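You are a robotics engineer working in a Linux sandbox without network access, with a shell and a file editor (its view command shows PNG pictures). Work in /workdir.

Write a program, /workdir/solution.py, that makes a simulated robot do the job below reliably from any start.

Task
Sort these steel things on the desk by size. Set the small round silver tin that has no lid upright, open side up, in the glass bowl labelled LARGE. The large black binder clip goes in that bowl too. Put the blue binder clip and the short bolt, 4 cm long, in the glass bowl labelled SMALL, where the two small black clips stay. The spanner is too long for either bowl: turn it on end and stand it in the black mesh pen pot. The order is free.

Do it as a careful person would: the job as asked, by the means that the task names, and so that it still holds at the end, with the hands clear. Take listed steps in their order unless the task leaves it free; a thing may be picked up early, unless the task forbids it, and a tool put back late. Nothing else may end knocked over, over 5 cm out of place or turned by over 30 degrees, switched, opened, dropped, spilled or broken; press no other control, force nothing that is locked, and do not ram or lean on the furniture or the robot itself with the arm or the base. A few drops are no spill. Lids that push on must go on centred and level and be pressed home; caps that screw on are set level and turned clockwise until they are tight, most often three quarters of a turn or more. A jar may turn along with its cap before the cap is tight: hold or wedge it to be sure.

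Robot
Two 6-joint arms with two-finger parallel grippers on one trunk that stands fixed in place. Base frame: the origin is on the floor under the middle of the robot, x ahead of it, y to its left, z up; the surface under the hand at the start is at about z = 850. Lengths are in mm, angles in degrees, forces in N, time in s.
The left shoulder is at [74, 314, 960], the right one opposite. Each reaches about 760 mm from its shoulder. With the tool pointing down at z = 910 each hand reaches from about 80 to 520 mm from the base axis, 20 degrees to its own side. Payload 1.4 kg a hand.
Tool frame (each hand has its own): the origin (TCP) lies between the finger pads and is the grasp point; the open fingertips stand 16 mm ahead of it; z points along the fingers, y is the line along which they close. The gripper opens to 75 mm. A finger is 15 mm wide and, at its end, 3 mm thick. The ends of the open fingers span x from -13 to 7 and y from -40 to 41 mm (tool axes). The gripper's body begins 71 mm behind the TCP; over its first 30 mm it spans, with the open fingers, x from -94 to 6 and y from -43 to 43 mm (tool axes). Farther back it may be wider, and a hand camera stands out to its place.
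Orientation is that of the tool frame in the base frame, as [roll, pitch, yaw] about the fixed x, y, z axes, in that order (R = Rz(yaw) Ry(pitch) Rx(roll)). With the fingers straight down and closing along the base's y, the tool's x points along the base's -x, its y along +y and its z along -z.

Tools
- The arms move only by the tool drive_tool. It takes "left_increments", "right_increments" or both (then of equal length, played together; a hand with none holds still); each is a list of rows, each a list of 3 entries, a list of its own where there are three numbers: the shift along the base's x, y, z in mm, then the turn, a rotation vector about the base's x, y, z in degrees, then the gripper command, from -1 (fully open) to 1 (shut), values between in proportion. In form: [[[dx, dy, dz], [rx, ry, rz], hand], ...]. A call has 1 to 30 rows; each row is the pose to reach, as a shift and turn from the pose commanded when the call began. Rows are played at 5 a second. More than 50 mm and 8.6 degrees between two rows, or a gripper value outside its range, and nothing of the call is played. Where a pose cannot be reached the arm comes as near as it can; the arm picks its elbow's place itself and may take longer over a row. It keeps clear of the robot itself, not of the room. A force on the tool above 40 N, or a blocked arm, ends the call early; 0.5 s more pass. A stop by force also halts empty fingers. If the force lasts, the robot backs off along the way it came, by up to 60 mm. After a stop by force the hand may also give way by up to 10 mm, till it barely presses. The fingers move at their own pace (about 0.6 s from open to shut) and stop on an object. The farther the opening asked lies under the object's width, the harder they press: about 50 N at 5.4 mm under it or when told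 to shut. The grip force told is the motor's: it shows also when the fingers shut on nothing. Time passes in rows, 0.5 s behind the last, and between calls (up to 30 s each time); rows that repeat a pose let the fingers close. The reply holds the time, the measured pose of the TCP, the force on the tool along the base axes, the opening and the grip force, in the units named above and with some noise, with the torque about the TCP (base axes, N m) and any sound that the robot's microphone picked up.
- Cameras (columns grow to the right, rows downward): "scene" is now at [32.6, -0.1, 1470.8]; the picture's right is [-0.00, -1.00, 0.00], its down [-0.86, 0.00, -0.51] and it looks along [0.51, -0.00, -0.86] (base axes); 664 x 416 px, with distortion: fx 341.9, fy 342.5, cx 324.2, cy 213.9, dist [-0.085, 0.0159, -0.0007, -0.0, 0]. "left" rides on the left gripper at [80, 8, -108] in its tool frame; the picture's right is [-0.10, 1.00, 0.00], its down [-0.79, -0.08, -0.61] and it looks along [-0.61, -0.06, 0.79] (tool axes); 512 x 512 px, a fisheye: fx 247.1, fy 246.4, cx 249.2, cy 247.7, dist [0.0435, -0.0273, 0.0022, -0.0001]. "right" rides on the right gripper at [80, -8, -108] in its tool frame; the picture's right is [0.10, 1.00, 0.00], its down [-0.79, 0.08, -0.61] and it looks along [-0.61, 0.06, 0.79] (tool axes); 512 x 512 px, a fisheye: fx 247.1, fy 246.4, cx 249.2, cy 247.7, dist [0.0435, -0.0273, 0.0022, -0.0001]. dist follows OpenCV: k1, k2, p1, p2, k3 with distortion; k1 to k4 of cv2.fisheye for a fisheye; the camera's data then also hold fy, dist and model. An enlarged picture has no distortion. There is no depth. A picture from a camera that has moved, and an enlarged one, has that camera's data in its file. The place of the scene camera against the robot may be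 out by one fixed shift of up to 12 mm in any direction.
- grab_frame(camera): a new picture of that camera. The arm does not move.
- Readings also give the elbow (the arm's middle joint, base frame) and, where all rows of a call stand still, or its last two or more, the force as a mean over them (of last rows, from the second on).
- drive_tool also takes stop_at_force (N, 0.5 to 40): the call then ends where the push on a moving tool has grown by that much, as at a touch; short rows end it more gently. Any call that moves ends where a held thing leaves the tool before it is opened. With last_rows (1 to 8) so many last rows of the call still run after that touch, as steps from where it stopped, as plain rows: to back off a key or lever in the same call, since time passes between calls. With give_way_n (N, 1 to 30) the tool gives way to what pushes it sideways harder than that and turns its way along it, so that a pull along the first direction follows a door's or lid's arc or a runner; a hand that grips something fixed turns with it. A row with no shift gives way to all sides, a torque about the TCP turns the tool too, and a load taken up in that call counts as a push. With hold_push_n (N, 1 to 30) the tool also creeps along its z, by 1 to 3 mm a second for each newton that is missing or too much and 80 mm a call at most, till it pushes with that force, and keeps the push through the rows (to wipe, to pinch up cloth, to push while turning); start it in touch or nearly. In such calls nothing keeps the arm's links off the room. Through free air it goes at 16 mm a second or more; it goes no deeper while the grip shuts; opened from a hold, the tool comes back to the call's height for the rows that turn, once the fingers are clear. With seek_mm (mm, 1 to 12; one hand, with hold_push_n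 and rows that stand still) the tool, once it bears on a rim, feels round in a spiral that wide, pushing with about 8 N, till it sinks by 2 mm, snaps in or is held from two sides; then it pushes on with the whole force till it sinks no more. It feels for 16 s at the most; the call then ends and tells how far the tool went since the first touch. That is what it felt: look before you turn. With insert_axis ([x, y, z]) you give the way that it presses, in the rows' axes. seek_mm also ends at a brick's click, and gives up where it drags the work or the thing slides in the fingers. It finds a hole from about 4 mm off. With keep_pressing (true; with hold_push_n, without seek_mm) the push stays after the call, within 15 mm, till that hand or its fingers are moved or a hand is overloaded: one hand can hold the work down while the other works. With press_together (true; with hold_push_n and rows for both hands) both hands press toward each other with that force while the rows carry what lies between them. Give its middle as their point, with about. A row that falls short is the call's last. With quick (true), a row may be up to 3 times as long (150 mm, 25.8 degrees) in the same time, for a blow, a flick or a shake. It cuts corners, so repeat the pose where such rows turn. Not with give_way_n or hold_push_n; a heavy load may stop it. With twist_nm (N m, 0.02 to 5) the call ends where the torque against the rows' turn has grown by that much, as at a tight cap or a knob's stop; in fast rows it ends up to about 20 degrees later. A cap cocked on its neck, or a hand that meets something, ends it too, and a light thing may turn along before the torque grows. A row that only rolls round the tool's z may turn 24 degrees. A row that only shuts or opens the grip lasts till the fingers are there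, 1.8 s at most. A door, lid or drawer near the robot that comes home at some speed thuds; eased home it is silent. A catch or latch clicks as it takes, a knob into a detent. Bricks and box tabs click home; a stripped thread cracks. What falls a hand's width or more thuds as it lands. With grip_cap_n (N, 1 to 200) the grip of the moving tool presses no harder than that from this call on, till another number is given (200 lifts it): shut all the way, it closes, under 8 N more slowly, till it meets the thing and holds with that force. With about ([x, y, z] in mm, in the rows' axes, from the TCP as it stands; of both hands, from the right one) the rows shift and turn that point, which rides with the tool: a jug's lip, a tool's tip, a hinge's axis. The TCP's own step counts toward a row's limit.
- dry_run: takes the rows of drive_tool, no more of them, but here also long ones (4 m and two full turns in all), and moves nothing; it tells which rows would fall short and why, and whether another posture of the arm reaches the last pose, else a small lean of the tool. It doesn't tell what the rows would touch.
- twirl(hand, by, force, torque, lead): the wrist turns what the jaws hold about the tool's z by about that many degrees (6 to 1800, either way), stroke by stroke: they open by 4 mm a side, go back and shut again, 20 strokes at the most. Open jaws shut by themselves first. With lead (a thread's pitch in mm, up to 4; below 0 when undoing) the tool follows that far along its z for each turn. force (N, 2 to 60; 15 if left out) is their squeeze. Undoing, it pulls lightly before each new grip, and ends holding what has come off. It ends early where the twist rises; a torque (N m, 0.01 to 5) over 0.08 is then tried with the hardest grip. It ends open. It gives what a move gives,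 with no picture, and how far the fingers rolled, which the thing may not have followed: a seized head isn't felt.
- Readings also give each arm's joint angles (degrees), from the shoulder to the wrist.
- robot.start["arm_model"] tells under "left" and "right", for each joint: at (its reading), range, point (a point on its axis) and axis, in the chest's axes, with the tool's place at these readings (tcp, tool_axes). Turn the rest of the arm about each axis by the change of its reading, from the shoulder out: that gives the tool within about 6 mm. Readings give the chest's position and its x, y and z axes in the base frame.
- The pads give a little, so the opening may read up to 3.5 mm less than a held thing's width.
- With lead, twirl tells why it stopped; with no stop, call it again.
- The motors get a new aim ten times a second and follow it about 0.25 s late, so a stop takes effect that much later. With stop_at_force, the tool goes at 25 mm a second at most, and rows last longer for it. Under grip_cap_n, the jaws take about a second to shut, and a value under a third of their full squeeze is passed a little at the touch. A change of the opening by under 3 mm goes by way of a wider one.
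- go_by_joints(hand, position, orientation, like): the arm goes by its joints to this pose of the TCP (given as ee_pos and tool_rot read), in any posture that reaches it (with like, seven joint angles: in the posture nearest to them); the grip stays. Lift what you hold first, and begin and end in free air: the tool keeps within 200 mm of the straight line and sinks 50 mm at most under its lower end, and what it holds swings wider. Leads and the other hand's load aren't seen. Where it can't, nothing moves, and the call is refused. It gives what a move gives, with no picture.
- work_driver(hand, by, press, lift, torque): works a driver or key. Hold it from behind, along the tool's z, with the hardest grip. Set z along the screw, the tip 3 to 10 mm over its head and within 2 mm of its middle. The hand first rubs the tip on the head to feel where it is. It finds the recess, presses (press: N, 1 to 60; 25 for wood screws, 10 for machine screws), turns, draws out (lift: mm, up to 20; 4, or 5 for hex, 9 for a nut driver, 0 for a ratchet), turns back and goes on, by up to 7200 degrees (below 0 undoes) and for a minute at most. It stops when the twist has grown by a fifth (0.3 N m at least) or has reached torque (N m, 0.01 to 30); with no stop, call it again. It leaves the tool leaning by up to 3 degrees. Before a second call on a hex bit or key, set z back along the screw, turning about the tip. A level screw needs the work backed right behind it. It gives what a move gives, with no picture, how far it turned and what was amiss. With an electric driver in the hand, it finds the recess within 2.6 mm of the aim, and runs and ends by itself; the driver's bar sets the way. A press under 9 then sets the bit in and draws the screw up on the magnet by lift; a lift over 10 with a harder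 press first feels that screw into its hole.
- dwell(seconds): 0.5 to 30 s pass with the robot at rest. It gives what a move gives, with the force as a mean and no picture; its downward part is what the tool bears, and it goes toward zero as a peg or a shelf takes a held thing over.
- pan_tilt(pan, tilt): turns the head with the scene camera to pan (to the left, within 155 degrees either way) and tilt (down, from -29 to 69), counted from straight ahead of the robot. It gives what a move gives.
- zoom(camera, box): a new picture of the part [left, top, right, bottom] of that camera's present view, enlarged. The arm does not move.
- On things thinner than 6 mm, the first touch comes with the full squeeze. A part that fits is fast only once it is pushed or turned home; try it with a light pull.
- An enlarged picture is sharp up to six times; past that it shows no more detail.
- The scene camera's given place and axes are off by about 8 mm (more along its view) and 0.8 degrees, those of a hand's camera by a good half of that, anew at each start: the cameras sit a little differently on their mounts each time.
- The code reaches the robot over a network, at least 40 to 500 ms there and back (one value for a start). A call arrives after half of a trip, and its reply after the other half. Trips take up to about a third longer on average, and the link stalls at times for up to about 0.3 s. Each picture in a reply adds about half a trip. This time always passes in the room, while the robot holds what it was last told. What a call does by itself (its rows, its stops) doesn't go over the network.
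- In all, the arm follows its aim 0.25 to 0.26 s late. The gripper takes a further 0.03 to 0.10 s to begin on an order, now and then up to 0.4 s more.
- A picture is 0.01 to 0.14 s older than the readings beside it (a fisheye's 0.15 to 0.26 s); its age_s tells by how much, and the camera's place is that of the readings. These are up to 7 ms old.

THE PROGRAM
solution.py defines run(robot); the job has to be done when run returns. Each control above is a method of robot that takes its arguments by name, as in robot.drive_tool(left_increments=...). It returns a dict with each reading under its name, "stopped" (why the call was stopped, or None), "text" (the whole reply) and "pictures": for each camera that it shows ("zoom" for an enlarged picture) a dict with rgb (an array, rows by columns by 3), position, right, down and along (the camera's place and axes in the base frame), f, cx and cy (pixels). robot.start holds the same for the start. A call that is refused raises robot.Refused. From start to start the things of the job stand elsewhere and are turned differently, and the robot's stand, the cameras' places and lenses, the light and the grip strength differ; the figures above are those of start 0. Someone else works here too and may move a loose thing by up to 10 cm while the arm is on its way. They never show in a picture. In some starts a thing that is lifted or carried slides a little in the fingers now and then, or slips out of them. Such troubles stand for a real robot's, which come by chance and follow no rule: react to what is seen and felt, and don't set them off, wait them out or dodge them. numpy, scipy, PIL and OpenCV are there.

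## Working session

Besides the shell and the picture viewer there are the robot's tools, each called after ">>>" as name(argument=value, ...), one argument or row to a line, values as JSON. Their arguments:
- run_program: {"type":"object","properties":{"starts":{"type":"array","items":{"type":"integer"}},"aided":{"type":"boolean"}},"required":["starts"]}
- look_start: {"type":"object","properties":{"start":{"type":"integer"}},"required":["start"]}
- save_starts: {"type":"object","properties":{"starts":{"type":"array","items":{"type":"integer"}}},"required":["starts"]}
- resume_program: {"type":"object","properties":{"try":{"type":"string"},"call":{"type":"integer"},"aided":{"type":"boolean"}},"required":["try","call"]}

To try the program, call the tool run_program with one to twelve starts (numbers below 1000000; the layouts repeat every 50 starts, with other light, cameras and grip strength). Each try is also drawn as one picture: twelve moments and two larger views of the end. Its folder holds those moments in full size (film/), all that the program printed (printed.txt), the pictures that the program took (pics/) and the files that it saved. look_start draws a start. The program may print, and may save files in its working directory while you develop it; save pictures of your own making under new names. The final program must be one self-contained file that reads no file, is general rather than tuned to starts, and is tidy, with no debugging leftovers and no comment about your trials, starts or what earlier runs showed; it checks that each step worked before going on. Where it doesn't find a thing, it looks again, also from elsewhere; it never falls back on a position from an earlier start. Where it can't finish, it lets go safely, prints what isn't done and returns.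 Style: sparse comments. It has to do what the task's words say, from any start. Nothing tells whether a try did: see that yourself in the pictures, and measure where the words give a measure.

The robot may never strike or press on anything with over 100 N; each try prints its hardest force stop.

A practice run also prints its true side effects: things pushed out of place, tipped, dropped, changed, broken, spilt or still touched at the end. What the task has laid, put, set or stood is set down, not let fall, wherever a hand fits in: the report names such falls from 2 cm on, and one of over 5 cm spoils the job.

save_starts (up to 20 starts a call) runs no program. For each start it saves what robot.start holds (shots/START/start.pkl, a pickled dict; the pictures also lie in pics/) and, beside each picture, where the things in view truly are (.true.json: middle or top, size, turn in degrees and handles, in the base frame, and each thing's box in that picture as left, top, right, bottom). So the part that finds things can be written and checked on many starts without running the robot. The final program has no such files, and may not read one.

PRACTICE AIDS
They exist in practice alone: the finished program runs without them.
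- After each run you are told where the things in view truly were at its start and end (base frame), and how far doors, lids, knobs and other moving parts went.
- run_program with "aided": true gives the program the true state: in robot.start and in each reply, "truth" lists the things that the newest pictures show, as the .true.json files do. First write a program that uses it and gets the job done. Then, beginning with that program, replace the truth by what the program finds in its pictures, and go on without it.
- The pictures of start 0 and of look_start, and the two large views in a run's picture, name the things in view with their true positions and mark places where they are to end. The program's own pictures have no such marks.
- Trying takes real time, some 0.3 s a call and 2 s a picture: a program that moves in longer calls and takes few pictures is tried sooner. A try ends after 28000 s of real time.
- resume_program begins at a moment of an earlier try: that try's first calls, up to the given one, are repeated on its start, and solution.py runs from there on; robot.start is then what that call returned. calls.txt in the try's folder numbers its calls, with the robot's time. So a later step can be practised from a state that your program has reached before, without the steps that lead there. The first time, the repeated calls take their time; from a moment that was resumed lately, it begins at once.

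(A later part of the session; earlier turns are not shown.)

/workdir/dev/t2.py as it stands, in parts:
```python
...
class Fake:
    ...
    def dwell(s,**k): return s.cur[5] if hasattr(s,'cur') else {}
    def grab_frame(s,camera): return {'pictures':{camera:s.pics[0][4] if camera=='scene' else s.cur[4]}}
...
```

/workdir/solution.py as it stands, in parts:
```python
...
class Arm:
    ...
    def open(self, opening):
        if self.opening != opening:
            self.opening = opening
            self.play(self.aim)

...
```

```bash
cd /workdir; cat src/p5_plan.py; cat src/p1_geom.py
```

```text
# ---------------------------------------------------------------- planning

class Load:
    """A thing as it sits in the hand, in the tool frame."""

    def __init__(self, thing, p, R):
        shape = SHAPES[thing.kind]
        self.kind, self.width, self.source = thing.kind, shape.width, None
        self.axes = R.T @ turn(thing.yaw * UP)
        self.origin = R.T @ (thing.at - p)
        self.points = np.float32(self.local(shape.points))
        self.solid = self.points[shape.solid][::2]
        self.hulls = [self.local(part) for part in (*shape.parts, *shape.wires)]
        self.centre = self.local(shape.height / 2 * UP)
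        self.foot = self.local(np.array([np.sign(self.centre @ self.axes[:, 0]) * shape.reach, 0, 4]))

    def local(self, points):
        return points @ self.axes.T + self.origin


class Move:
    """A pose at which the fingers shut or open."""

    def __init__(self, p, R, opening, cost, **more):
        self.p, self.R, self.opening, self.cost = p, R, opening, cost
        self.__dict__.update(more)


def crowding(gap, wanted):
    """The cost of keeping less than the wanted gap."""
    return 2 * np.maximum(wanted - gap, 0) + 15 * np.maximum(0.4 * wanted - gap, 0) + 1000 * (gap < 0.5)


def strain(spare):
    return 1.5 * np.maximum(10 - spare, 0) + 1000 * (spare < 2.5)


def hand_gaps(p, R, openings, obstacles):
    """The clearance of the hand from the obstacles, and of its body from the desk."""
    gaps = np.zeros(len(p))
    for opening in np.unique(openings):
        hand, chosen = hand_points(opening), np.broadcast_to(openings == opening, len(p))
        points = carried(hand, p[chosen], R[chosen])
        gaps[chosen] = np.minimum(clearance(points, obstacles), points[:, hand[:, 2] < -30, 2].min(1) - DESK - 4)
    return gaps


def plan_grasps(arm, thing, obstacles):
    """Ways to take a thing from the desk, the best first."""
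    shape, round_thing = SHAPES[thing.kind], thing.kind == "tin"
    headings, skews = (np.arange(0, 360, 15), [0]) if round_thing else ((0, 180), (-14, -7, 0, 7, 14))
    heading, skew, pitch, roll, grip, play = combinations(
        headings, skews, (-10, 0, 8, 16, 24, 32, 40), (-15, -10, -5, 0, 5, 10, 15), shape.grips, (13, 20, 28))
    R, opening = attitude(thing.yaw + heading + skew, pitch, roll), np.minimum(shape.width + play, STROKE)
    lowest = -16 * R[:, 2, 2] + np.maximum(-7 * R[:, 2, 0], 4 * R[:, 2, 0]) + np.abs(R[:, 2, 1]) * opening / 2
    lowest += 7 * round_thing
    ahead = np.minimum((lowest - 0.55 * shape.flank) / -R[:, 2, 2], 14)
    p = (thing.placed(np.outer(grip, [1, 0, 0])) - R[:, :, 2] * ahead[:, None]) * [1, 1, 0] + np.outer(DESK + lowest, UP)
    miss = np.abs(R[:, 2, 1]) * (opening + shape.width) / 2
    cost = 0.7 * np.abs(skew) + 0.8 * np.abs(roll) + 25 * np.maximum(miss - 0.45 * shape.flank, 0)
    cost += 0.1 * np.abs(pitch - (6 if thing.kind == "spanner" else 16)) + 0.7 * np.maximum(pitch - 26, 0)
    cost += strain(arm.solve(p, R)[1]) + 2 * (0 < grip) * (grip < 10)
    keep = np.argsort(cost)[:min(900, (cost < 1000).sum())]
    p, R, opening, cost = p[keep], R[keep], opening[keep], cost[keep]
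    others = [obstacle for obstacle in obstacles if obstacle is not thing]
    cost += crowding(hand_gaps(p, R, opening, others), 12) + crowding(hand_gaps(p, R, opening, [thing]), 10) / 2
    moves, styles = [], set()
    for k, source in zip(np.argsort(cost), keep[np.argsort(cost)]):
        style = (0 if round_thing else heading[source], pitch[source], grip[source] > 0)
        if cost[k] < 500 and style not in styles:
            styles.add(style)
            aligned = Thing(thing.kind, p[k], thing.yaw + skew[source])
            aligned.at = thing.placed(np.array([grip[source], 0, 0])) - turn(aligned.yaw * UP)[:, 0] * grip[source]
            moves.append(Move(p[k], R[k], opening[k], cost[k], load=Load(aligned, p[k], R[k])))
    return moves


def reachable(arm, R, anchor, point):
    """Those attitudes in which the arm can bring a point of the tool near a place."""
    return R[arm.solve(point - R @ anchor, R)[1] > 0]


def cheapest(arm, p, R, opening, cost, obstacles, wanted):
    """Adds the costs of the hand's clearance and of the arm's posture, and picks the best pose."""
    best = None
    for batch in np.array_split(np.argsort(cost), len(cost) // 250 + 1)[:8]:
        if not len(batch) or cost[batch[0]] >= (500 if best is None else best.cost):
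            break
        gaps = hand_gaps(p[batch], R[batch], opening, obstacles)
        total = cost[batch] + crowding(gaps, wanted) + strain(arm.solve(p[batch], R[batch])[1])
        k = total.argmin()
        if total[k] < (500 if best is None else best.cost):
            best = Move(p[batch[k]], R[batch[k]], opening, total[k], gap=gaps[k])
    return best


def room_opposite(arm, bowl, spots, obstacles):
    """For each spot in a bowl, what it would cost to lay a clip on the far side of the floor from it."""
    costs = []
    for away in unit(bowl.at - spots):
        heading = np.degrees(np.arctan2(away[1], away[0]))
        R = attitude(*combinations(heading + np.array([-25, 0, 25, 155, 180, 205]), (0, 12, 22, 32, 42), (-10, 0, 10)))
        p = bowl.at + 18 * away + 28 * UP - 14 * R[:, :, 2]
        move = cheapest(arm, p, R, 38, np.zeros(len(p)), obstacles, 8)
        costs.append(25 if move is None else min(move.cost / 2, 25))
    return np.array(costs)


def plan_set_down(arm, load, bowl, contents, obstacles):
    """Where to let go of a small thing: low over the bowl's floor and clear of what lies there."""
    opening = round(load.width + 6)
    obstacles = [Thing("wall", bowl.at), *(obstacle for obstacle in obstacles if obstacle is not bowl)]
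    if load.kind == "tin":
        R = turn(np.outer(np.arange(0, 360, 10), UP)) @ load.axes.T
        spots = circle(bowl.at, 10.5, 12)
        cost = room_opposite(arm, bowl, spots, obstacles)
    else:
        R = attitude(*combinations(np.arange(0, 360, 20), (0, 12, 22, 32, 42), (-20, -10, 0, 10, 20)))
        spots = np.vstack([bowl.at, circle(bowl.at, 9, 6), circle(bowl.at, 16, 12), circle(bowl.at, 22, 16), circle(bowl.at, 26, 16)])
        cost = 0.15 * np.linalg.norm(spots - bowl.at, axis=1)
    R = reachable(arm, R, load.centre, bowl.at + 15 * UP)
    if not len(R):
        return None
    R, spots, cost = np.repeat(R, len(spots), 0), np.tile(spots, (len(R), 1)), np.tile(cost, len(R))
    tips = block((-4, 7), np.outer((-1, 1), (load.width / 2, opening / 2 + 3)).ravel(), [16])
    p, solid = spots - R @ load.centre, load.solid
    points = carried(np.vstack([solid, tips, load.points[::3]]), p, R)
    radius = np.linalg.norm(points[..., :2] - np.float32(bowl.at[:2]), axis=2)
    lift = (DESK + np.interp(radius + 2, *PROFILES["bowl"]) - points[..., 2]).max(1) + 1.5
    points[..., 2] += lift[:, None]
    beside = clearance(points[:, :len(solid) + len(tips)] * np.float32([1, 1, 0]) + np.float32(DESK + 8) * np.float32(UP), contents)
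    for _ in range(5):
        step = np.clip(1.5 * (1 - clearance(points, contents)), 0, 6)
        lift, points[..., 2] = lift + step, points[..., 2] + step[:, None]
    p, near = p + lift[:, None] * UP, clearance(points, contents)
    floor = DESK + np.interp(np.linalg.norm(spots - bowl.at, axis=1) + 6, *PROFILES["bowl"])
    fall = (p + R @ load.centre)[:, 2] - floor - 1.5 - SHAPES[load.kind].height / 2
    cost = cost + fall + 2 * np.maximum(fall - 16, 0) + 20 * np.abs(R[:, 2, 1]) + crowding(49 - radius.max(1), 6)
    wanted = 3 if load.kind == "large clip" else 8
    cost += 4 * np.maximum(wanted - beside, 0) + 0.8 * np.maximum(wanted - near, 0) + 1000 * (near < 0)
    move = cheapest(arm, p, R, opening, cost, obstacles, 10)
    if move is not None:  #D
        k = np.abs(p - move.p).sum(1).argmin(); move.info = (fall[k], beside[k], near[k], *(spots[k] - bowl.at)[:2])  #D
    return move


def plan_stand(arm, load, pot, obstacles):
    """Where to let go of the spanner: its foot on the pot's floor, its shaft leaning close to the rim."""
    down = unit(load.foot - load.centre)
    upright = Rotation.align_vectors([-UP], [down])[0].as_matrix()
    heading, toward, lean = combinations(np.arange(0, 360, 10), np.arange(0, 360, 30), (5, 11))
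    side = turn(np.outer(toward, UP))
    R = turn(side[:, :, 1] * lean[:, None]) @ turn(np.outer(heading, UP)) @ upright
    p = pot.at + 4 * UP + side[:, :, 0] * np.where(lean > 8, 4, 12)[:, None] - R @ load.foot
    shaft = carried(load.points, p, R)
    radius = np.linalg.norm(shaft[..., :2] - pot.at[:2], axis=2) * (shaft[..., 2] < DESK + pot.height + 2)
    cost = crowding(35 - radius.max(1), 8)
    cost += 4 * (1 - (side[:, :, 0] * R[:, :, 2]).sum(1)) + strain(arm.solve(p, R)[1])
    hiding = R[:, :, 2] @ unit((pot.at - arm.desk.view.eye) * [1, 1, 0])
    cost += 40 * np.maximum(hiding - 0.65, 0)
    viable = cost < 500
    p, R, cost = p[viable], R[viable], cost[viable]
    cost += crowding(np.min([hand_gaps(p + shift, R, 45, obstacles) for shift in retreat(R)[1:4]], 0), 12)
    return cheapest(arm, p, R, 45, cost, obstacles, 18)


def plan_release(arm, load, vessel, contents, obstacles):
    if vessel.kind == "pot":
        return plan_stand(arm, load, vessel, obstacles)
    return plan_set_down(arm, load, vessel, contents, obstacles)


def plan_transfer(arms, thing, vessel, contents, obstacles, failed):
    """The arm, grasp and release that together cost the least; attitudes that have failed are shunned."""
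    options = [(grasp, arm) for arm in arms for grasp in plan_grasps(arm, thing, obstacles)]
    for grasp, _ in options:
        grasp.cost += sum(max(30 - np.linalg.norm(turn_between(grasp.R, R)), 0) for R in failed)
    others, best, least = [obstacle for obstacle in obstacles if obstacle is not thing], None, np.inf
    for count, (grasp, arm) in enumerate(sorted(options, key=lambda option: option[0].cost)[:40]):
        if grasp.cost + count + 4 > least:
            break
        release = plan_release(arm, grasp.load, vessel, contents, others)
        if release is not None and grasp.cost + release.cost < least:
            best, least = (arm, grasp, release), grasp.cost + release.cost
    return best
"""Sorts the steel things on the desk into the two glass bowls and the pen pot.

The scene camera maps the desk. Each arm is calibrated against that map with its hand camera,
grasps and set-downs are planned over a height map, and every step is checked by sight or touch.
Lengths are in mm and angles in degrees.
"""
import copy
import functools
import itertools

import cv2
import numpy as np
from scipy.ndimage import distance_transform_edt, gaussian_filter1d, map_coordinates
from scipy.optimize import least_squares
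from scipy.spatial.transform import Rotation

DESK = 850.0
UP = np.array([0.0, 0.0, 1.0])
DOWNWARD = np.diag([-1.0, 1.0, -1.0])
JOINTS = [0, 1, 3, 4, 5, 6]
STROKE = 75.0
FAR = 25.0


class Setback(Exception):
    """A step did not work out; the job goes on from a new look at the desk."""


# ---------------------------------------------------------------- geometry

def unit(v):
    v = np.asarray(v, float)
    return v / (np.linalg.norm(v, axis=-1, keepdims=True) + 1e-12)


def turn(vector):
    return Rotation.from_rotvec(np.asarray(vector, float), degrees=True).as_matrix()


def turn_between(to, start):
    return Rotation.from_matrix(to @ np.swapaxes(start, -1, -2)).as_rotvec(degrees=True)


def attitude(yaw, pitch=0.0, roll=0.0):
    """Tool axes with the fingers leaning by pitch toward the heading yaw and by roll to its left."""
    angles = np.stack(np.broadcast_arrays(yaw, roll, -np.asarray(pitch, float)), -1)
    return Rotation.from_euler("ZXY", angles, degrees=True).as_matrix() @ DOWNWARD


def carried(points, p, R):
    """Points of the tool frame in the base frame, for one pose or many."""
    return np.float32(points) @ np.float32(np.swapaxes(R, -1, -2)) + np.float32(p)[..., None, :]


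def combinations(*values):
    return np.array(list(itertools.product(*values)), float).T


def circle(centre, radius, count=24):
    angle = np.arange(count) * 2 * np.pi / count
    return np.asarray(centre, float) + radius * np.stack([np.cos(angle), np.sin(angle), 0 * angle], 1)


def drum(x, y, radius, bottom, top):
    return np.vstack([circle([x, y, bottom], radius), circle([x, y, top], radius)])


def block(xs, ys, zs):
    return combinations(xs, ys, zs).T


def along(start, end, spacing):
    count = int(np.linalg.norm(np.subtract(end, start)) / spacing) + 2
    return np.linspace(start, end, count)


def blur(image, sigma):
    return cv2.GaussianBlur(image, (0, 0), sigma)


def grow(mask, radius):
    size = 2 * int(round(radius)) + 1
    return cv2.dilate(mask.astype(np.uint8), cv2.getStructuringElement(cv2.MORPH_ELLIPSE, (size, size))) > 0


def opened(mask, size):
    return cv2.morphologyEx(mask.astype(np.uint8), cv2.MORPH_OPEN, np.ones((size, size))) > 0


def fill_hull(image, pixels, value):
    hull = cv2.convexHull(np.round(np.clip(pixels, -3000, 5000) * 16).astype(np.int32))
    cv2.fillConvexPoly(image, hull, value, shift=4)


def cast(points, eye, height=DESK):
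    """Where the rays from eye through the points meet a level plane."""
    drop = np.maximum(eye[2] - points[..., 2:], 0.08 * (eye[2] - height))
    return eye + (points - eye) * (eye[2] - height) / drop


class Grid:
    """A level raster whose columns run along x and rows along y."""

    def __init__(self, low, high, step):
        self.low, self.step = np.array(low[:2], float), step
        self.shape = tuple(np.round((np.array(high[:2]) - self.low)[::-1] / step).astype(int) + 1)

    @classmethod
    def around(cls, centre, reach, step):
        reach = np.ceil(reach / step) * step
        return cls(np.subtract(centre[:2], reach), np.add(centre[:2], reach), step)

    def points(self, height=DESK):
        rows, columns = np.indices(self.shape, np.float32)
        return np.dstack([self.low[0] + columns * self.step, self.low[1] + rows * self.step, 0 * rows + height])

    def cells(self, points):
        return (points[..., :2] - self.low) / self.step

    def place(self, cell):
        return np.append(self.low + np.asarray(cell) * self.step, DESK)

    def cover(self, hulls):
        mask = np.zeros(self.shape, np.uint8)
        for points in hulls:
            fill_hull(mask, self.cells(points), 1)
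        return mask > 0

    def read(self, image, points):
        cells = np.rint(self.cells(points)).astype(np.int32)
        return image[np.clip(cells[..., 1], 0, self.shape[0] - 1), np.clip(cells[..., 0], 0, self.shape[1] - 1)]


class Chain:
    """The nominal kinematics of one arm, for many postures at once."""

    def __init__(self, model, chest):
        self.start = np.array(model["at"])[JOINTS]
        self.limits = np.array(model["range"])[JOINTS]
        self.pivots = np.array(model["point"])[JOINTS] + chest
        self.axes = unit(np.array(model["axis"])[JOINTS])
        self.tcp = np.array(model["tcp"]) + chest
        self.tool = Rotation.from_matrix(np.array(model["tool_axes"]).T).as_matrix()

    def forward(self, q):
        q = np.atleast_2d(q)
        rotation, shift = np.tile(np.eye(3), (len(q), 1, 1)), np.zeros((len(q), 3))
        pivots, axes = [], []
        for joint in range(6):
            pivots.append(rotation @ self.pivots[joint] + shift)
            axes.append(rotation @ self.axes[joint])
            rotation = rotation @ turn((q[:, joint] - self.start[joint])[:, None] * self.axes[joint])
            shift = pivots[-1] - rotation @ self.pivots[joint]
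        return rotation @ self.tcp + shift, rotation @ self.tool, np.stack(pivots, 1), np.stack(axes, 1)

    def seed(self, p, R):
        radial = unit((p + R @ WRIST - self.pivots[0]) * [1, 1, 0])
        lean = np.degrees(np.arctan2((R[:, :, 2] * radial).sum(1), -R[:, 2, 2]))
        q = np.tile([0.0, 30.0, 75.0, 75.0, 90.0, 0.0], (len(p), 1))
        q[:, 0] = np.degrees(np.arctan2(radial[:, 1], radial[:, 0])) * self.axes[0, 2]
        q[:, 3] -= lean
        for joint, axis in ((4, 2), (5, 0)):
            _, now, _, axes = self.forward(q)
            have, want = now[:, :, axis], R[:, :, axis]
            q[:, joint] += np.degrees(np.arctan2((np.cross(have, want) * axes[:, joint]).sum(1), (have * want).sum(1)))
        return q

    def inverse(self, p, R, seed=None, limits=None, weight=4.0):
        """Joint angles for the poses, and how far each falls short, with a degree counted as weight mm."""
        p, R = np.reshape(p, (-1, 3)), np.reshape(R, (-1, 3, 3))
        count = max(len(p), len(R))
        p, R = np.broadcast_to(p, (count, 3)), np.broadcast_to(R, (count, 3, 3))
        low, high = (self.limits if limits is None else limits).T
        q = np.clip(self.seed(p, R) if seed is None else np.broadcast_to(seed, (count, 6)), low, high)
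        for _ in range(14):
            at, tool, pivots, axes = self.forward(q)
            error = np.hstack([p - at, weight * turn_between(R, tool)])
            if np.abs(error).max() < 0.01:
                break
            slope = np.concatenate([np.radians(np.cross(axes, at[:, None] - pivots)), weight * axes], 2)
            for _ in range(2):
                step = np.linalg.solve(slope @ slope.transpose(0, 2, 1) + 0.02 * np.eye(6), slope @ error[..., None])[..., 0]
                slope[((q <= low) & (step < 0)) | ((q >= high) & (step > 0))] = 0
            q = np.clip(q + step * np.minimum(1, 25 / (np.abs(step).max(1, keepdims=True) + 1e-9)), low, high)
        return q, np.linalg.norm(error, axis=1)


# ---------------------------------------------------------------- shapes

WRIST = np.array([-44.0, 0.0, -166.5])
FINGERTIP = np.array([6.7, 0.0, 15.0])


def finger_section(depth, opening, side):
    """The corners of one finger's cross section, at a depth behind its tip."""
    back = np.interp(depth, [0, 53, 76], [-4, -58, -94])
    thick = np.interp(depth, [0, 25, 70], [3, 7, 27])
    rib = max(back, -18)
    outline = [(7, 0), (7, thick), (rib, thick if rib > back else 3 + 0.12 * depth), (back, 3 + 0.12 * depth), (back, 0)]
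    return np.array([(x, side * (opening / 2 + y), 16 - depth) for x, y in outline])


def hand_hulls(opening):
    fingers = [np.vstack([finger_section(depth, opening, side) for depth in span])
               for side in (-1, 1) for span in ((0, 25), (25, 53), (53, 80))]
    return fingers + [block((-94, 7), (-opening / 2 - 28, opening / 2 + 28), (-62, -76)),
                      block((-94, 7), (-44, 44), (-66, -92)), drum(-44, 0, 30, -90, -140)]


CAMERA_HULL = block((0, 101), (-20, 20), (-97, -129))


@functools.lru_cache(maxsize=64)
def hand_points(opening):
    """Points on the outside of the gripper, its camera and the wrist, in the tool frame."""
    points = []
    for side, depth in itertools.product((-1, 1), (0, 4, 9, 15, 21, 27, 33, 39, 45, 51, 58, 66, 76)):
        corners = finger_section(depth, opening, side)
        points += [along(a, b, 9)[:-1] for a, b in zip(corners[:-1], corners[1:])] + [corners[-1:]]
    points.append(block(np.linspace(-94, 7, 7), np.linspace(-44, 44, 6), (-66, -92)))
    points += [circle([-44, 0, z], 34, 10) for z in (-110, -135, -160, -185)]
    points.append(block(np.linspace(-5, 70, 8), (-9, 9), (-109, -121)))
    points.append(block((69, 85, 101), (-20, 0, 20), (-97, -113, -129)))
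    return np.unique(np.vstack(points).round(1), axis=0).astype(np.float32)


class Shape:
    """A thing as convex parts, in a frame on the desk whose y is the line it is gripped along."""

    def __init__(self, colour, parts, width, flank, grips, wires=(), faces=(), holes=()):
        self.colour, self.parts, self.width, self.flank, self.grips = colour, parts, width, flank, grips
        self.wires, self.faces, self.holes = wires, faces, holes
        self.height = max(part[:, 2].max() for part in parts)
        corners = [along(a, b, 5) for part in parts if len(part) == 8 for a, b in itertools.combinations(part, 2)]
        body = np.vstack(corners + parts)
        points = np.vstack([body] + [along(a, b, 4) for wire in wires for a, b in zip(wire[:-1], wire[1:])])
        kept = np.unique(np.round(points / 4), axis=0, return_index=True)[1]
        self.points, self.solid = points[kept], kept < len(body)
        self.reach = np.linalg.norm(points[:, :2], axis=1).max()


def binder_clip(colour, scale):
    body = np.vstack([block([-10.5], (-16, 16), (0, 14)), block([11.5], (-16, 16), (3.5, 9))])
    half = np.array([(11, 5.5), (28, 2.6), (38, 6.8), (43, 4.8), (45, 0)])
    loop = np.vstack([half, half[-2::-1] * [1, -1]])
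    wires = [np.column_stack([loop, np.interp(loop[:, 0], (11, 45), heights)]) for heights in ((8, 7), (4, 1))]
    return Shape(colour, [body * scale], 32 * scale, 13 * scale, [-3 * scale, 3.5 * scale], [wire * scale for wire in wires])


def rod(start, end, radius, height):
    return drum(0, 0, radius, start, end)[:, [2, 0, 1]] + [0, 0, height]


SHAPES = {
    "tin": Shape("steel", [drum(0, 0, 20, 0, 19)], 40, 19, [0], faces=[circle([0, 0, 19], 19.3)]),
    "large clip": binder_clip("dark", 1.0),
    "blue clip": binder_clip("blue", 0.6),
    "bolt": Shape("steel", [rod(-21, -15.5, 6.4, 6)] + [rod(x, x + 12, 3.6, 5) for x in (-15.5, -3.5, 8.5)], 7.2, 8, [0, 5]),
    "spanner": Shape("steel", [drum(-76.5, 0, 10.3, 0, 9), block((-68, 36), (-6.3, 6.3), (2, 6.5)),
                               np.vstack([block([36], (-6.4, 6.4), (2, 6.5)), block([61], (-8.6, 8.6), (2, 6.5))]),
                               drum(73, 0, 14.3, 1, 7)], 12.6, 7, [-48, -40, 36, 44],
                     holes=[drum(-76.5, 0, 6, 5, 9), block((67, 90), (-6, 6), (1, 7))]),
}

# rim: radius, height above the desk, and the width of the dark line it draws
RIMS = {"bowl": (51.05, 54.5, 3.0), "pot": (38.5, 94.5, 4.5)}
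# radius against height of the surface that is met from above
PROFILES = {"bowl": ([0, 22, 30, 37, 43, 47, 49, 49.5, 53], [6, 6, 7.5, 12, 20, 31, 43, 56, 56]),
            "wall": ([0, 40, 43, 47, 49, 49.5, 53], [-1, -1, 20, 31, 43, 56, 56]),
            "pot": ([0, 35, 35.5, 41], [3, 3, 98, 98]),
            "tin": ([0, 20], [19, 19]),
            "filled pot": ([0, 58], [172, 172])}


def gap_table(radii, heights):
    """Signed distance to a round thing over height and radius, in steps of half a millimetre."""
    solid = np.arange(0, 200, 0.5)[:, None] < np.interp(np.arange(0, 85, 0.5), radii, heights, right=-1)
    return np.float32(distance_transform_edt(~solid) - distance_transform_edt(solid)) / 2


GAPS = {kind: gap_table(*profile) for kind, profile in PROFILES.items()}


class Thing:
    def __init__(self, kind, at, yaw=0.0, score=0.0):
        self.kind, self.at, self.yaw, self.score, self.seen = kind, np.array(at, float), yaw, score, 0.0
        if kind in PROFILES:
            self.reach, self.height = (values[-1] for values in PROFILES[kind])
        else:
            self.reach, self.height = SHAPES[kind].reach, SHAPES[kind].height

    def placed(self, points):
        return points @ turn(self.yaw * UP).T + self.at

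    def hulls(self):
        if self.kind not in SHAPES:
            return [np.vstack([circle(self.at, min(self.reach, 45)), circle(self.at + self.height * UP, self.reach)])]
        shape = SHAPES[self.kind]
        return [self.placed(part) for part in (*shape.parts, *shape.wires)]

    def gap(self, points):
        """How far the points are from the thing and from the space under it."""
        local = (points - self.at) @ turn(self.yaw * UP)
        if self.kind in GAPS:
            table = GAPS[self.kind]
            row, column = 2 * local[:, 2] + 0.5, 2 * np.hypot(local[:, 0], local[:, 1]) + 0.5
            return table[np.clip(row, 0, len(table) - 1).astype(int), np.minimum(column, table.shape[1] - 1).astype(int)]
        shape, gap = SHAPES[self.kind], np.inf
        for part in (*shape.parts, *shape.wires):
            outside = np.maximum(part.min(0) - 50 * UP - local, local - part.max(0))
            gap = np.minimum(gap, np.linalg.norm(np.maximum(outside, 0), axis=1) + np.minimum(outside.max(1), 0))
        return gap


class Heap:
    """Things of unknown shape: the cells that they cover, and a height that they stay under."""

    def __init__(self, grid, mask, height):
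        self.grid, self.height = grid, height
        self.reach = max(grid.shape) * grid.step / 2
        self.at = self.middle = grid.place(np.array(grid.shape[::-1]) / 2)
        outside, inside = (cv2.distanceTransform(np.uint8(m), cv2.DIST_L2, 5) for m in (~mask, mask))
        self.distance = (np.minimum(outside, 1e3) - inside) * grid.step

    def gap(self, points):
        beside, above = self.grid.read(self.distance, points + self.middle - self.at), points[:, 2] - DESK - self.height
        return np.hypot(np.maximum(beside, 0), np.maximum(above, 0)) + np.minimum(np.maximum(beside, above), 0)


def clearance(points, obstacles):
    """The least gap between each set of points and the obstacles, up to FAR."""
    flat = points.reshape(-1, 3)
    gaps = np.full(len(flat), FAR, np.float32)
    for obstacle in obstacles:
        near = np.flatnonzero(flat[:, 2] < obstacle.at[2] + obstacle.height + FAR)
        for axis in (0, 1):
            near = near[np.abs(flat[near, axis] - obstacle.at[axis]) < obstacle.reach + FAR]
        gaps[near] = np.minimum(gaps[near], obstacle.gap(flat[near]))
    return gaps.reshape(points.shape[:-1]).min(-1)
```

```bash
cd /workdir; ls runs/012_start51 runs/012_start51/* | head -60; cat runs/012_start51/printed.txt | head -40; sed -n 325,345p runs/011_start51/calls.txt | cut -c1-300; grep -n "spanner" runs/011_start51/dev.txt | head -20
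```

```text
runs/012_start51/calls.txt
runs/012_start51/film.png
runs/012_start51/printed.txt
runs/012_start51/solution.py

runs/012_start51:
calls.txt
film
film.png
pics
printed.txt
solution.py

runs/012_start51/film:
00_0s.png
01_33s.png
02_58s.png
03_80s.png
04_110s.png
05_141s.png
06_179s.png
07_226s.png
08_285s.png
09_354s.png
10_442s.png
11_521s.png

runs/012_start51/pics:
378_left.json
378_left.png
380_left.json
380_left.png
382_left.json
382_left.png
384_left.json
384_left.png
387_left.json
387_left.png
389_left.json
389_left.png
391_left.json
391_left.png
[395.3, 55.1, 870.5] 11.5 55.9
[([381.0, 20.0, 854.0], -109.0, 1)]
512.9 [391.7, 58.0, 873.6] 11.5 55.3 None [([378.0, 22.0, 856.0], -109.0, 1)]
514.3 [392.0, 57.6, 885.4] 11.5 55.7 None [([378.0, 22.0, 868.0], -109.0, 2)]
515.9 [392.1, 57.4, 899.6] 11.5 55.9 None [([379.0, 22.0, 882.0], -109.0, 2)]
517.4 [393.4, 57.6, 914.9] 11.5 56.5 None [([379.0, 21.0, 897.0], -109.0, 2)]
518.9 [394.2, 56.1, 931.0] 0.0 32.1 None [([324.0, 58.0, 760.0], 137.0, 89)]
520.2 [394.7, 56.0, 931.6] 0.0 32.2 stopped in row 1 (left hand): the held thing left the tool; the commanded pose is now the measured one [([401.0, 22.0, 4.0], -89.0, 1)]
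325 501.8 s drive_tool
326 502.8 s drive_tool
327 503.7 s drive_tool
328 504.6 s drive_tool
329 505.8 s drive_tool
330 506.7 s drive_tool
331 507.6 s drive_tool
332 508.6 s drive_tool
333 509.5 s drive_tool
334 511.2 s drive_tool
335 513.3 s drive_tool
336 516.3 s drive_tool
337 517.6 s dwell
338 518.5 s drive_tool
339 519.7 s drive_tool
340 520.8 s drive_tool
341 522.8 s drive_tool
342 524.2 s drive_tool
343 528.6 s drive_tool
344 528.8 s zoom
345 529.2 s zoom
4:#13        search spanner [([376.0, 29.0], 0.61, np.float64(0.0))]
6:#13  survey {'left': [544.0, 135.0], 'right': [534.0, -261.0], 'pot': [562.0, -2.0]} {'tin': ([500.0, 294.0], 0, 0.67), 'large clip': ([446.0, 92.0], 146, 0.84), 'blue clip': ([452.0, -279.0], -166, 0.69), 'spanner': ([377.0, 28.0], -111, 0.66), 'bolt': ([497.0, -118.0], 112, 0.51)}
54:#65        search spanner [([376.0, 29.0], 0.61, np.float64(0.0))]
56:#65  survey {'left': [544.0, 135.0], 'right': [534.0, -261.0], 'pot': [562.0, -2.0]} {'tin': ([500.0, 294.0], 0, 0.68), 'large clip': ([446.0, 92.0], 146, 0.84), 'blue clip': ([452.0, -279.0], -166, 0.68), 'spanner': ([377.0, 28.0], -111, 0.66), 'bolt': ([497.0, -118.0], 112, 0.51)}
109:#124        search spanner [([376.0, 29.0], 0.61, np.float64(0.0))]
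111:#124  survey {'left': [544.0, 135.0], 'right': [534.0, -261.0], 'pot': [562.0, -2.0]} {'large clip': ([446.0, 92.0], 146, 0.84), 'blue clip': ([452.0, -279.0], -166, 0.69), 'spanner': ([377.0, 28.0], -111, 0.66), 'bolt': ([497.0, -118.0], 112, 0.51)}
123:#132    near spanner 0.63 0.93
167:#187        search spanner [([375.0, 27.0], 0.62, np.float64(0.0))]
169:#187  survey {'left': [545.0, 135.0], 'right': [534.0, -261.0], 'pot': [562.0, -2.0]} {'blue clip': ([452.0, -279.0], -166, 0.69), 'spanner': ([377.0, 28.0], -111, 0.66), 'bolt': ([497.0, -118.0], 112, 0.51)}
217:#244        search spanner [([375.0, 27.0], 0.61, np.float64(0.0))]
219:#244  survey {'left': [545.0, 135.0], 'right': [534.0, -261.0], 'pot': [562.0, -2.0]} {'spanner': ([376.0, 28.0], -110, 0.66), 'bolt': ([497.0, -118.0], 112, 0.51)}
231:#253    near spanner 0.1 0.33
274:#309        search spanner [([376.0, 29.0], 0.61, np.float64(0.0))]
275:#309  survey {'left': [545.0, 135.0], 'right': [534.0, -261.0], 'pot': [562.0, -2.0]} {'spanner': ([377.0, 28.0], -111, 0.66)}
276:#309  pick spanner left c0 ypr(69 8 0) o41 -> c5 ypr(-40 87 -2) o45 gap19
302:#349        search spanner []
304:#349    sign spanner 0
308:#352        search spanner []
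312:#355        search spanner []
316:#359        search spanner []
```

```bash
cd /workdir; cat src/p3_desk.py; cat dev/devhead.py
```

```text
# ---------------------------------------------------------------- the desk

LEAST_FIT = {"tin": 0.42, "large clip": 0.42, "blue clip": 0.35, "spanner": 0.3, "bolt": 0.22}
# what shows that a thing is in its vessel: the fit of the tin, and the area that each other thing changes
SIGNS = {"tin": 0.38, "large clip": 400, "blue clip": 180, "bolt": 140, "spanner": 150}


class Contents:
    """What a picture from above shows in a bowl."""

    def __init__(self, view, bowl):
        grid, level = Grid.around(bowl.at, 80, 0.5), DESK + 11
        plan = Plan(grid, *view.flatten(grid, level), view.eye)
        rim = np.zeros(grid.shape, np.uint8)
        line = cast(circle(bowl.at + RIMS["bowl"][1] * UP, RIMS["bowl"][0], 90), view.eye, level)
        width = 6 * (view.eye[2] - level) / (view.eye[2] - DESK - RIMS["bowl"][1])
        cv2.polylines(rim, [np.rint(grid.cells(line)).astype(np.int32)], True, 1, int(width / grid.step))
        label = cv2.morphologyEx(np.uint8(plan.layers["pink"] > 0.5), cv2.MORPH_CLOSE, np.ones((13, 13)))
        self.inside = plan.valid & (rim == 0) & ~grow(label, 4) & grid.cover([circle(bowl.at, 42)])
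        self.colours, self.cell = blur(np.log(plan.rgb + 20), 1.2), grid.step ** 2
        black, blue = (opened((plan.layers[colour] > 0.5) & self.inside, size) for colour, size in (("dark", 7), ("blue", 4)))
        contrast = cv2.morphologyEx(plan.bright, cv2.MORPH_GRADIENT, np.ones((5, 5)))
        covered = black | blue | opened((contrast > 0.45) & self.inside, 4)
        _, parts, stats, _ = cv2.connectedComponentsWithStats(np.uint8(grow(covered, 2)))
        covered &= stats[parts, cv2.CC_STAT_AREA] * self.cell > 150
        raised = view.moved(np.pad(-6.5 * UP, (0, 3)))
        self.tin = match(Plan(grid, *raised.flatten(grid), raised.eye), "tin", bowl.at, 28, [0.0])
        self.tin.at = self.tin.at + 6.5 * UP
        self.black, self.at, self.obstacles = black.sum() * self.cell, bowl.at, []
        if self.tin.score > SIGNS["tin"]:
            self.obstacles.append(self.tin)
            covered &= ~grow(grid.cover(cast(hull, view.eye, level) for hull in self.tin.hulls()), 6)
        self.obstacles.append(Heap(grid, covered, 18))
        keep("inspect", view, bowl, self.tin)  #D

    def placed(self, at):
        """The things as obstacles, with the bowl at a new place."""
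        obstacles = copy.deepcopy(self.obstacles)
        for obstacle in obstacles:
            obstacle.at = obstacle.at + at - self.at
        return obstacles

    def change(self, before):
        """The area that looks different from an earlier picture."""
        both, slack = self.inside & before.inside, np.ones((5, 5))
        now = self.colours - np.median((self.colours - before.colours)[both], 0)
        change = np.maximum(now - cv2.dilate(before.colours, slack), cv2.erode(before.colours, slack) - now).max(2)
        return opened((change > 0.17) & both, 4).sum() * self.cell


class Desk:
    """What is known of the desk: its map, the vessels, the loose things and the clutter."""

    def __init__(self, robot):
        self.robot, self.error = robot, None
        self.grid = Grid((260, -620), (820, 620), 1.0)
        self.vessels, self.things, self.clutter, self.decoys = {}, {}, [], {}
        self.edge = self.whole = self.view = self.atlas = None
        self.filled = False

    def standing(self):
        """The vessels, and the room that the spanner takes once it is in the pot."""
        return [*self.vessels.values(), *([Thing("filled pot", self.vessels["pot"].at)] if self.filled else [])]

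    def obstacles(self):
        return [*self.standing(), *self.things.values(), *self.clutter]

    def depth(self, points):
        return points[..., 0] - self.edge[0] - self.edge[1] * points[..., 1]

    def enlarge(self, point, half_angle):
        """An enlarged picture of the scene camera around a point."""
        half = half_angle * self.whole.focal[0] * np.array([1, 0.625])
        middle = np.clip(self.whole.project(np.array(point, float)), half, np.array(self.whole.blind.shape[::-1]) - half)
        box = [int(value) for value in (*(middle - half), *(middle + half))]
        return View(self.robot.zoom(camera="scene", box=box)["pictures"]["zoom"])

    def plan(self, view, grid, hidden=()):
        """A top view of the desk alone, without what the given things cover."""
        rgb, valid = view.flatten(grid)
        covered = grid.cover(cast(hull, view.eye) for thing in hidden for hull in thing.hulls())
        return Plan(grid, rgb, valid & (self.depth(grid.points()) > 1.5) & ~grow(covered, 1.5 / grid.step), view.eye)

    def measure(self, view, guess, shift, span):
        """A thing's place and heading, within shift and span of a guess."""
        hidden = [thing for thing in (*self.standing(), *self.things.values()) if thing.kind != guess.kind]
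        reach = guess.reach + shift + 2 * guess.height + 25
        for step, fineness in ((1.0, 1.0), (0.5, 0.25)):
            plan = self.plan(view, Grid.around(guess.at, reach, step), hidden)
            guess = match(plan, guess.kind, guess.at, shift, headings(guess.kind, guess.yaw, span, fineness))
            shift, span = 2.5, 200 / guess.reach
        return guess

    def find_vessels(self, view, reaches):
        """The two bowls and the pot, or None."""
        plan, found = Plan(self.grid, *view.flatten(self.grid), view.eye), []
        for kind, count, least in (("bowl", 2, 0.55), ("pot", 3, 0.42)):
            for fit in sorted((fit_rim(view, rim, reaches) for rim in find_rims(plan, kind, 4)), key=lambda v: -v.score):
                apart = all(np.linalg.norm(fit.at - other.at) > 75 for other in found)
                if fit.score > least and fit.seen > 0.5 and apart and len(found) < count:
                    found.append(fit)
            if len(found) < count:
                return None
        return found

    def pot_change(self):
        """The area in and over the pot that looks different from the map."""
        room = Thing("filled pot", self.vessels["pot"].at)
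        view = self.enlarge(room.at + 110 * UP, 0.2).moved(self.error)
        grid = Grid.around(cast(room.at + 110 * UP, view.eye), 170, 1.0)
        (now, seen), (before, known) = view.flatten(grid), self.view.flatten(grid)
        change = blur(np.log((now + 20) / (before + 20)), 1.0)
        change = np.abs(change - np.median(change[seen & known], 0)).max(2)
        keep("pot", view, room)  #D
        return opened((change > 0.3) & seen & known & grid.cover(cast(hull, view.eye) for hull in room.hulls()), 4).sum()

    def find_things(self, view, kinds):
        """Searches a view for the given kinds. What else looked like a thing when it was first found is not it."""
        plan = self.plan(view, self.grid, [*self.standing(), *self.things.values()])
        back = max(vessel.at[0] for vessel in self.vessels.values()) + 90
        for kind in sorted(kinds, key=list(LEAST_FIT).index):
            fits = sorted(search(plan, kind, back), key=lambda fit: np.linalg.norm(fit.at - self.vessels["pot"].at) / 3000 - fit.score)
            note("search", kind, [(f.at[:2].round().tolist(), round(f.score, 2), round(f.stray, 2)) for f in fits if f.score > 0.7 * LEAST_FIT[kind]], level=2)  #D
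            for fit in fits:
                decoys = [other.score + 0.12 for other in self.decoys.get(kind, ()) if np.linalg.norm(other.at - fit.at) < 15]
                if fit.score > max([LEAST_FIT[kind], *decoys]):
                    self.decoys.setdefault(kind, [other for other in fits if np.linalg.norm(other.at - fit.at) > 30])
                    self.things[kind] = self.measure(view, fit, 4, 10)
                    plan.exclude(self.things[kind].hulls(), 3)
                    break
        return plan

    def scan(self):
        return stitch([self.enlarge((x, y, DESK), 0.27) for x in (400, 600) for y in (-330, 0, 330)])

    def aim_camera(self):
        """Finds a place for the head from which it sees the three vessels, and levels its camera on them."""
        for pan, tilt in ((0, 53), (0, 46), (12, 57), (-12, 57)):
            self.robot.pan_tilt(pan=pan, tilt=tilt)
            self.robot.dwell(seconds=0.5)
            self.whole = View(self.robot.grab_frame(camera="scene")["pictures"]["scene"])
            view = self.scan()
            vessels = self.find_vessels(view, (8, 5, 5))
            if vessels:
                self.error = level(view, vessels)
                return view
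        raise Setback("the bowls and the pot were not found")

    def survey(self, kinds):
        """Maps the desk anew; the arms have to be out of the way."""
        view = (self.aim_camera() if self.error is None else self.scan()).moved(self.error)
        vessels = self.find_vessels(view, (8, 4, 2, 2)) or self.find_vessels(view, (8, 5, 5))
        if not vessels:
            raise Setback("a bowl or the pot was not found")
        right, left = sorted(vessels[:2], key=lambda bowl: bowl.at[1])
        self.view, self.vessels, self.things = view, {"left": left, "right": right, "pot": vessels[2]}, {}
        plan = Plan(self.grid, *view.flatten(self.grid), view.eye)
        self.edge = self.edge or front_edge(plan, vessels)
        self.atlas = Atlas(plan, self.depth(self.grid.points()), vessels)
        plan = self.find_things(view, kinds)
        plan.exclude([hull for thing in (*vessels, *self.things.values()) for hull in thing.hulls()], 8)
        odd = (plan.layers["any"] > 0.5) & plan.valid & (self.depth(self.grid.points()) > 6)
        self.clutter = [Heap(self.grid, opened(odd, 4), 45)]
        keep("survey", view, *vessels, *self.things.values())  #D


# ---- development only
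import pickle, time, traceback, os
_LOG = open('dev.txt', 'w'); _KEPT = []; _REC = []; _T0 = time.process_time()
np.set_printoptions(linewidth=200, suppress=True, precision=1)
def note(*a, level=1):
    print(('#%d ' % len(_REC)) + ' ' * 6 * (level - 1), *a, file=_LOG, flush=True)
def describe(m):
    a = Rotation.from_matrix(m.R @ DOWNWARD).as_euler('ZXY', degrees=True)
    return 'c%.0f ypr(%.0f %.0f %.0f) o%.0f' % (m.cost, a[0], -a[2], a[1], m.opening) + (' gap%.0f' % m.gap if hasattr(m, 'gap') else '') + (' ' + str(np.array(m.info)) if hasattr(m, 'info') else '')
def keep(tag, view, *more):
    v = copy.copy(view); v.rgb = cv2.imencode('.png', np.clip(view.rgb + 0.0, 0, 255).round().astype(np.uint8))[1]; v.bright = None; v.blind = np.packbits(v.blind > 0)
    _KEPT.append((tag, len(_REC), vars(v), [vars(m) if isinstance(m, Thing) else None for m in more]))
def truth_check(job):
    note('survey', {k: v.at[:2].round().tolist() for k, v in job.desk.vessels.items()}, {k: (v.at[:2].round().tolist(), round(float(v.yaw)), round(v.score, 2)) for k, v in job.desk.things.items()})
class Recorder:
    def __init__(s, robot):
        s.r = robot; s.start = robot.start; s.Refused = robot.Refused
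        import builtins
        def pr(*a, **k):
            builtins.print(*a, **k)
            if 'file' not in k: builtins.print('#%d !!' % len(_REC), *a, file=_LOG, flush=True)
        globals()['print'] = pr
    def __getattr__(s, name):
        def call(**k):
            try: r = getattr(s.r, name)(**k)
            except s.Refused as e:
                _REC.append((name, k, str(e))); raise
            c = {a: b for a, b in r.items() if a != 'pictures'}
            c['pictures'] = {a: {**p, 'rgb': cv2.imencode('.png', p['rgb'])[1]} for a, p in r.get('pictures', {}).items()}
            _REC.append((name, k, c)); return r
        return call
    def finish(s):
        note('cpu', round(time.process_time() - _T0), 'clock', [r[2].get('clock') for r in _REC if isinstance(r[2], dict) and 'clock' in r[2]][-1])
        pickle.dump((s.start, _REC, _KEPT), open('rec.pkl', 'wb'))
_run = run
def run(robot):
    try: _run(robot)
    except Exception:
        note(traceback.format_exc()); pickle.dump((robot.start, _REC, _KEPT), open('rec.pkl', 'wb')); raise
```

```bash
cd /workdir; python3 -c "
from PIL import Image
import glob
fs=sorted(glob.glob('runs/012_start51/pics/*_left.png'))
print(fs)
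ims=[Image.open(f).convert('RGB') for f in fs[1:7]]
W=Image.new('RGB',(512*3,512*2))
for i,im in enumerate(ims): W.paste(im,((i%3)*512,(i//3)*512))
W.save('v/a.png')
"; cat runs/012_start51/solution.py; tail -22 runs/012_start51/calls.txt
```

```text
['runs/012_start51/pics/378_left.png', 'runs/012_start51/pics/380_left.png', 'runs/012_start51/pics/382_left.png', 'runs/012_start51/pics/384_left.png', 'runs/012_start51/pics/387_left.png', 'runs/012_start51/pics/389_left.png', 'runs/012_start51/pics/391_left.png']
import numpy as np
def run(robot):
    def tell(r):
        tr = r.get('truth', []); tr = tr.get('things', []) if isinstance(tr, dict) else tr
        print([(t['centre'], t.get('yaw'), t.get('tilt')) for t in tr if t['name'] == 'spanner'])
    s = robot.start
    print(s['left_ee_pos'], s['left_width'], s['left_grasp_force'])
    tell(robot.grab_frame(camera='left'))
    for k in range(12):
        r = robot.drive_tool(left_increments=[[[0, 0, 7], [0, 0, 0], 1.0], [[0, 0, 15], [0, 0, 0], 1.0]])
        print(r['clock'], r['left_ee_pos'], r['left_width'], r['left_grasp_force'], r['stopped'], end=' ')
        tell(robot.grab_frame(camera='left'))
        if r['stopped']: break
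326 502.8 s drive_tool
327 503.7 s drive_tool
328 504.6 s drive_tool
329 505.8 s drive_tool
330 506.7 s drive_tool
331 507.6 s drive_tool
332 508.6 s drive_tool
333 509.5 s drive_tool
334 511.2 s drive_tool
335 511.6 s grab_frame
336 512.9 s drive_tool
337 513.1 s grab_frame
338 514.3 s drive_tool
339 514.5 s grab_frame
340 515.9 s drive_tool
341 516.1 s grab_frame
342 517.4 s drive_tool
343 517.6 s grab_frame
344 518.9 s drive_tool
345 519.1 s grab_frame
346 520.2 s drive_tool
347 520.4 s grab_frame
```

View /workdir/v/a.png

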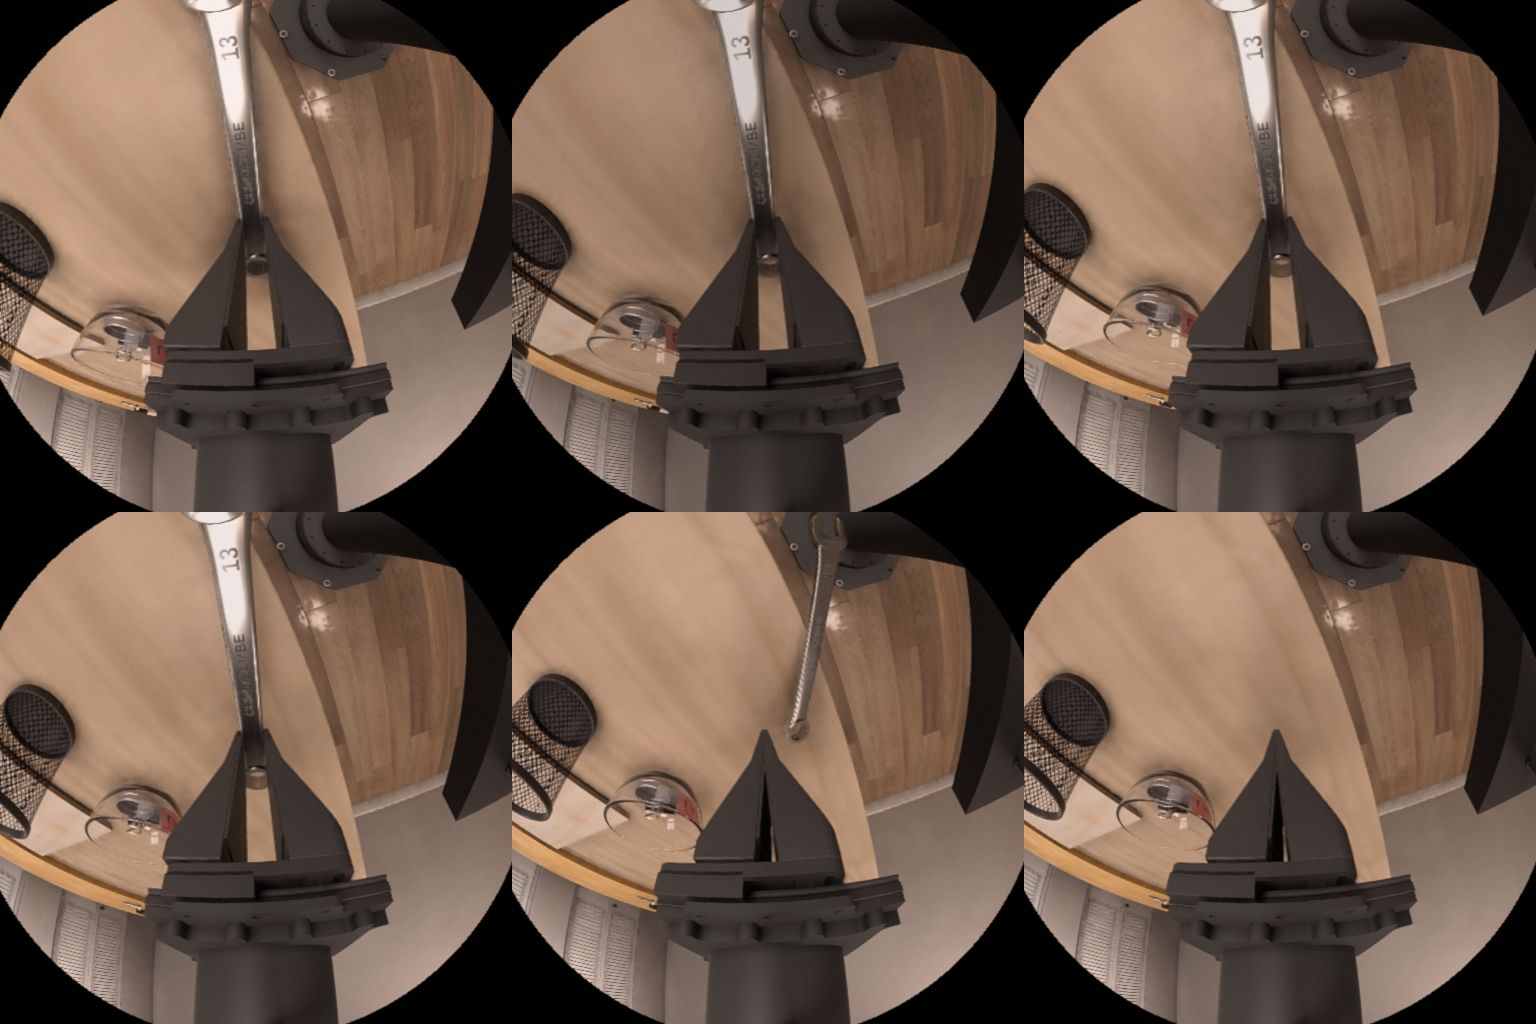

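```bash
cd /workdir; cat > solution.py <<'EOF'
import numpy as np
def run(robot):
    def tell(r):
        tr = r.get('truth', []); tr = tr.get('things', []) if isinstance(tr, dict) else tr
        print([(t['centre'], t.get('yaw'), t.get('tilt')) for t in tr if t['name'] == 'spanner'])
    s = robot.start
    print(s['left_ee_pos'], s['left_width'], s['left_grasp_force'])
    r = robot.drive_tool(left_increments=[[[0, 0, 0], [0, 0, 0], 1.0]] * 3, grip_cap_n=22)
    print(r['left_width'], r['left_grasp_force'])
    for k in range(10):
        r = robot.drive_tool(left_increments=[[[0, 0, 7], [0, 0, 0], 1.0], [[0, 0, 15], [0, 0, 0], 1.0]])
        print(r['clock'], r['left_ee_pos'], r['left_width'], r['left_grasp_force'], r['stopped'], end=' ')
        tell(robot.grab_frame(camera='left'))
        if r['stopped']: break
    robot.dwell(seconds=1)
    tell(robot.grab_frame(camera='left'))
EOF
```

```text
(no output)
```

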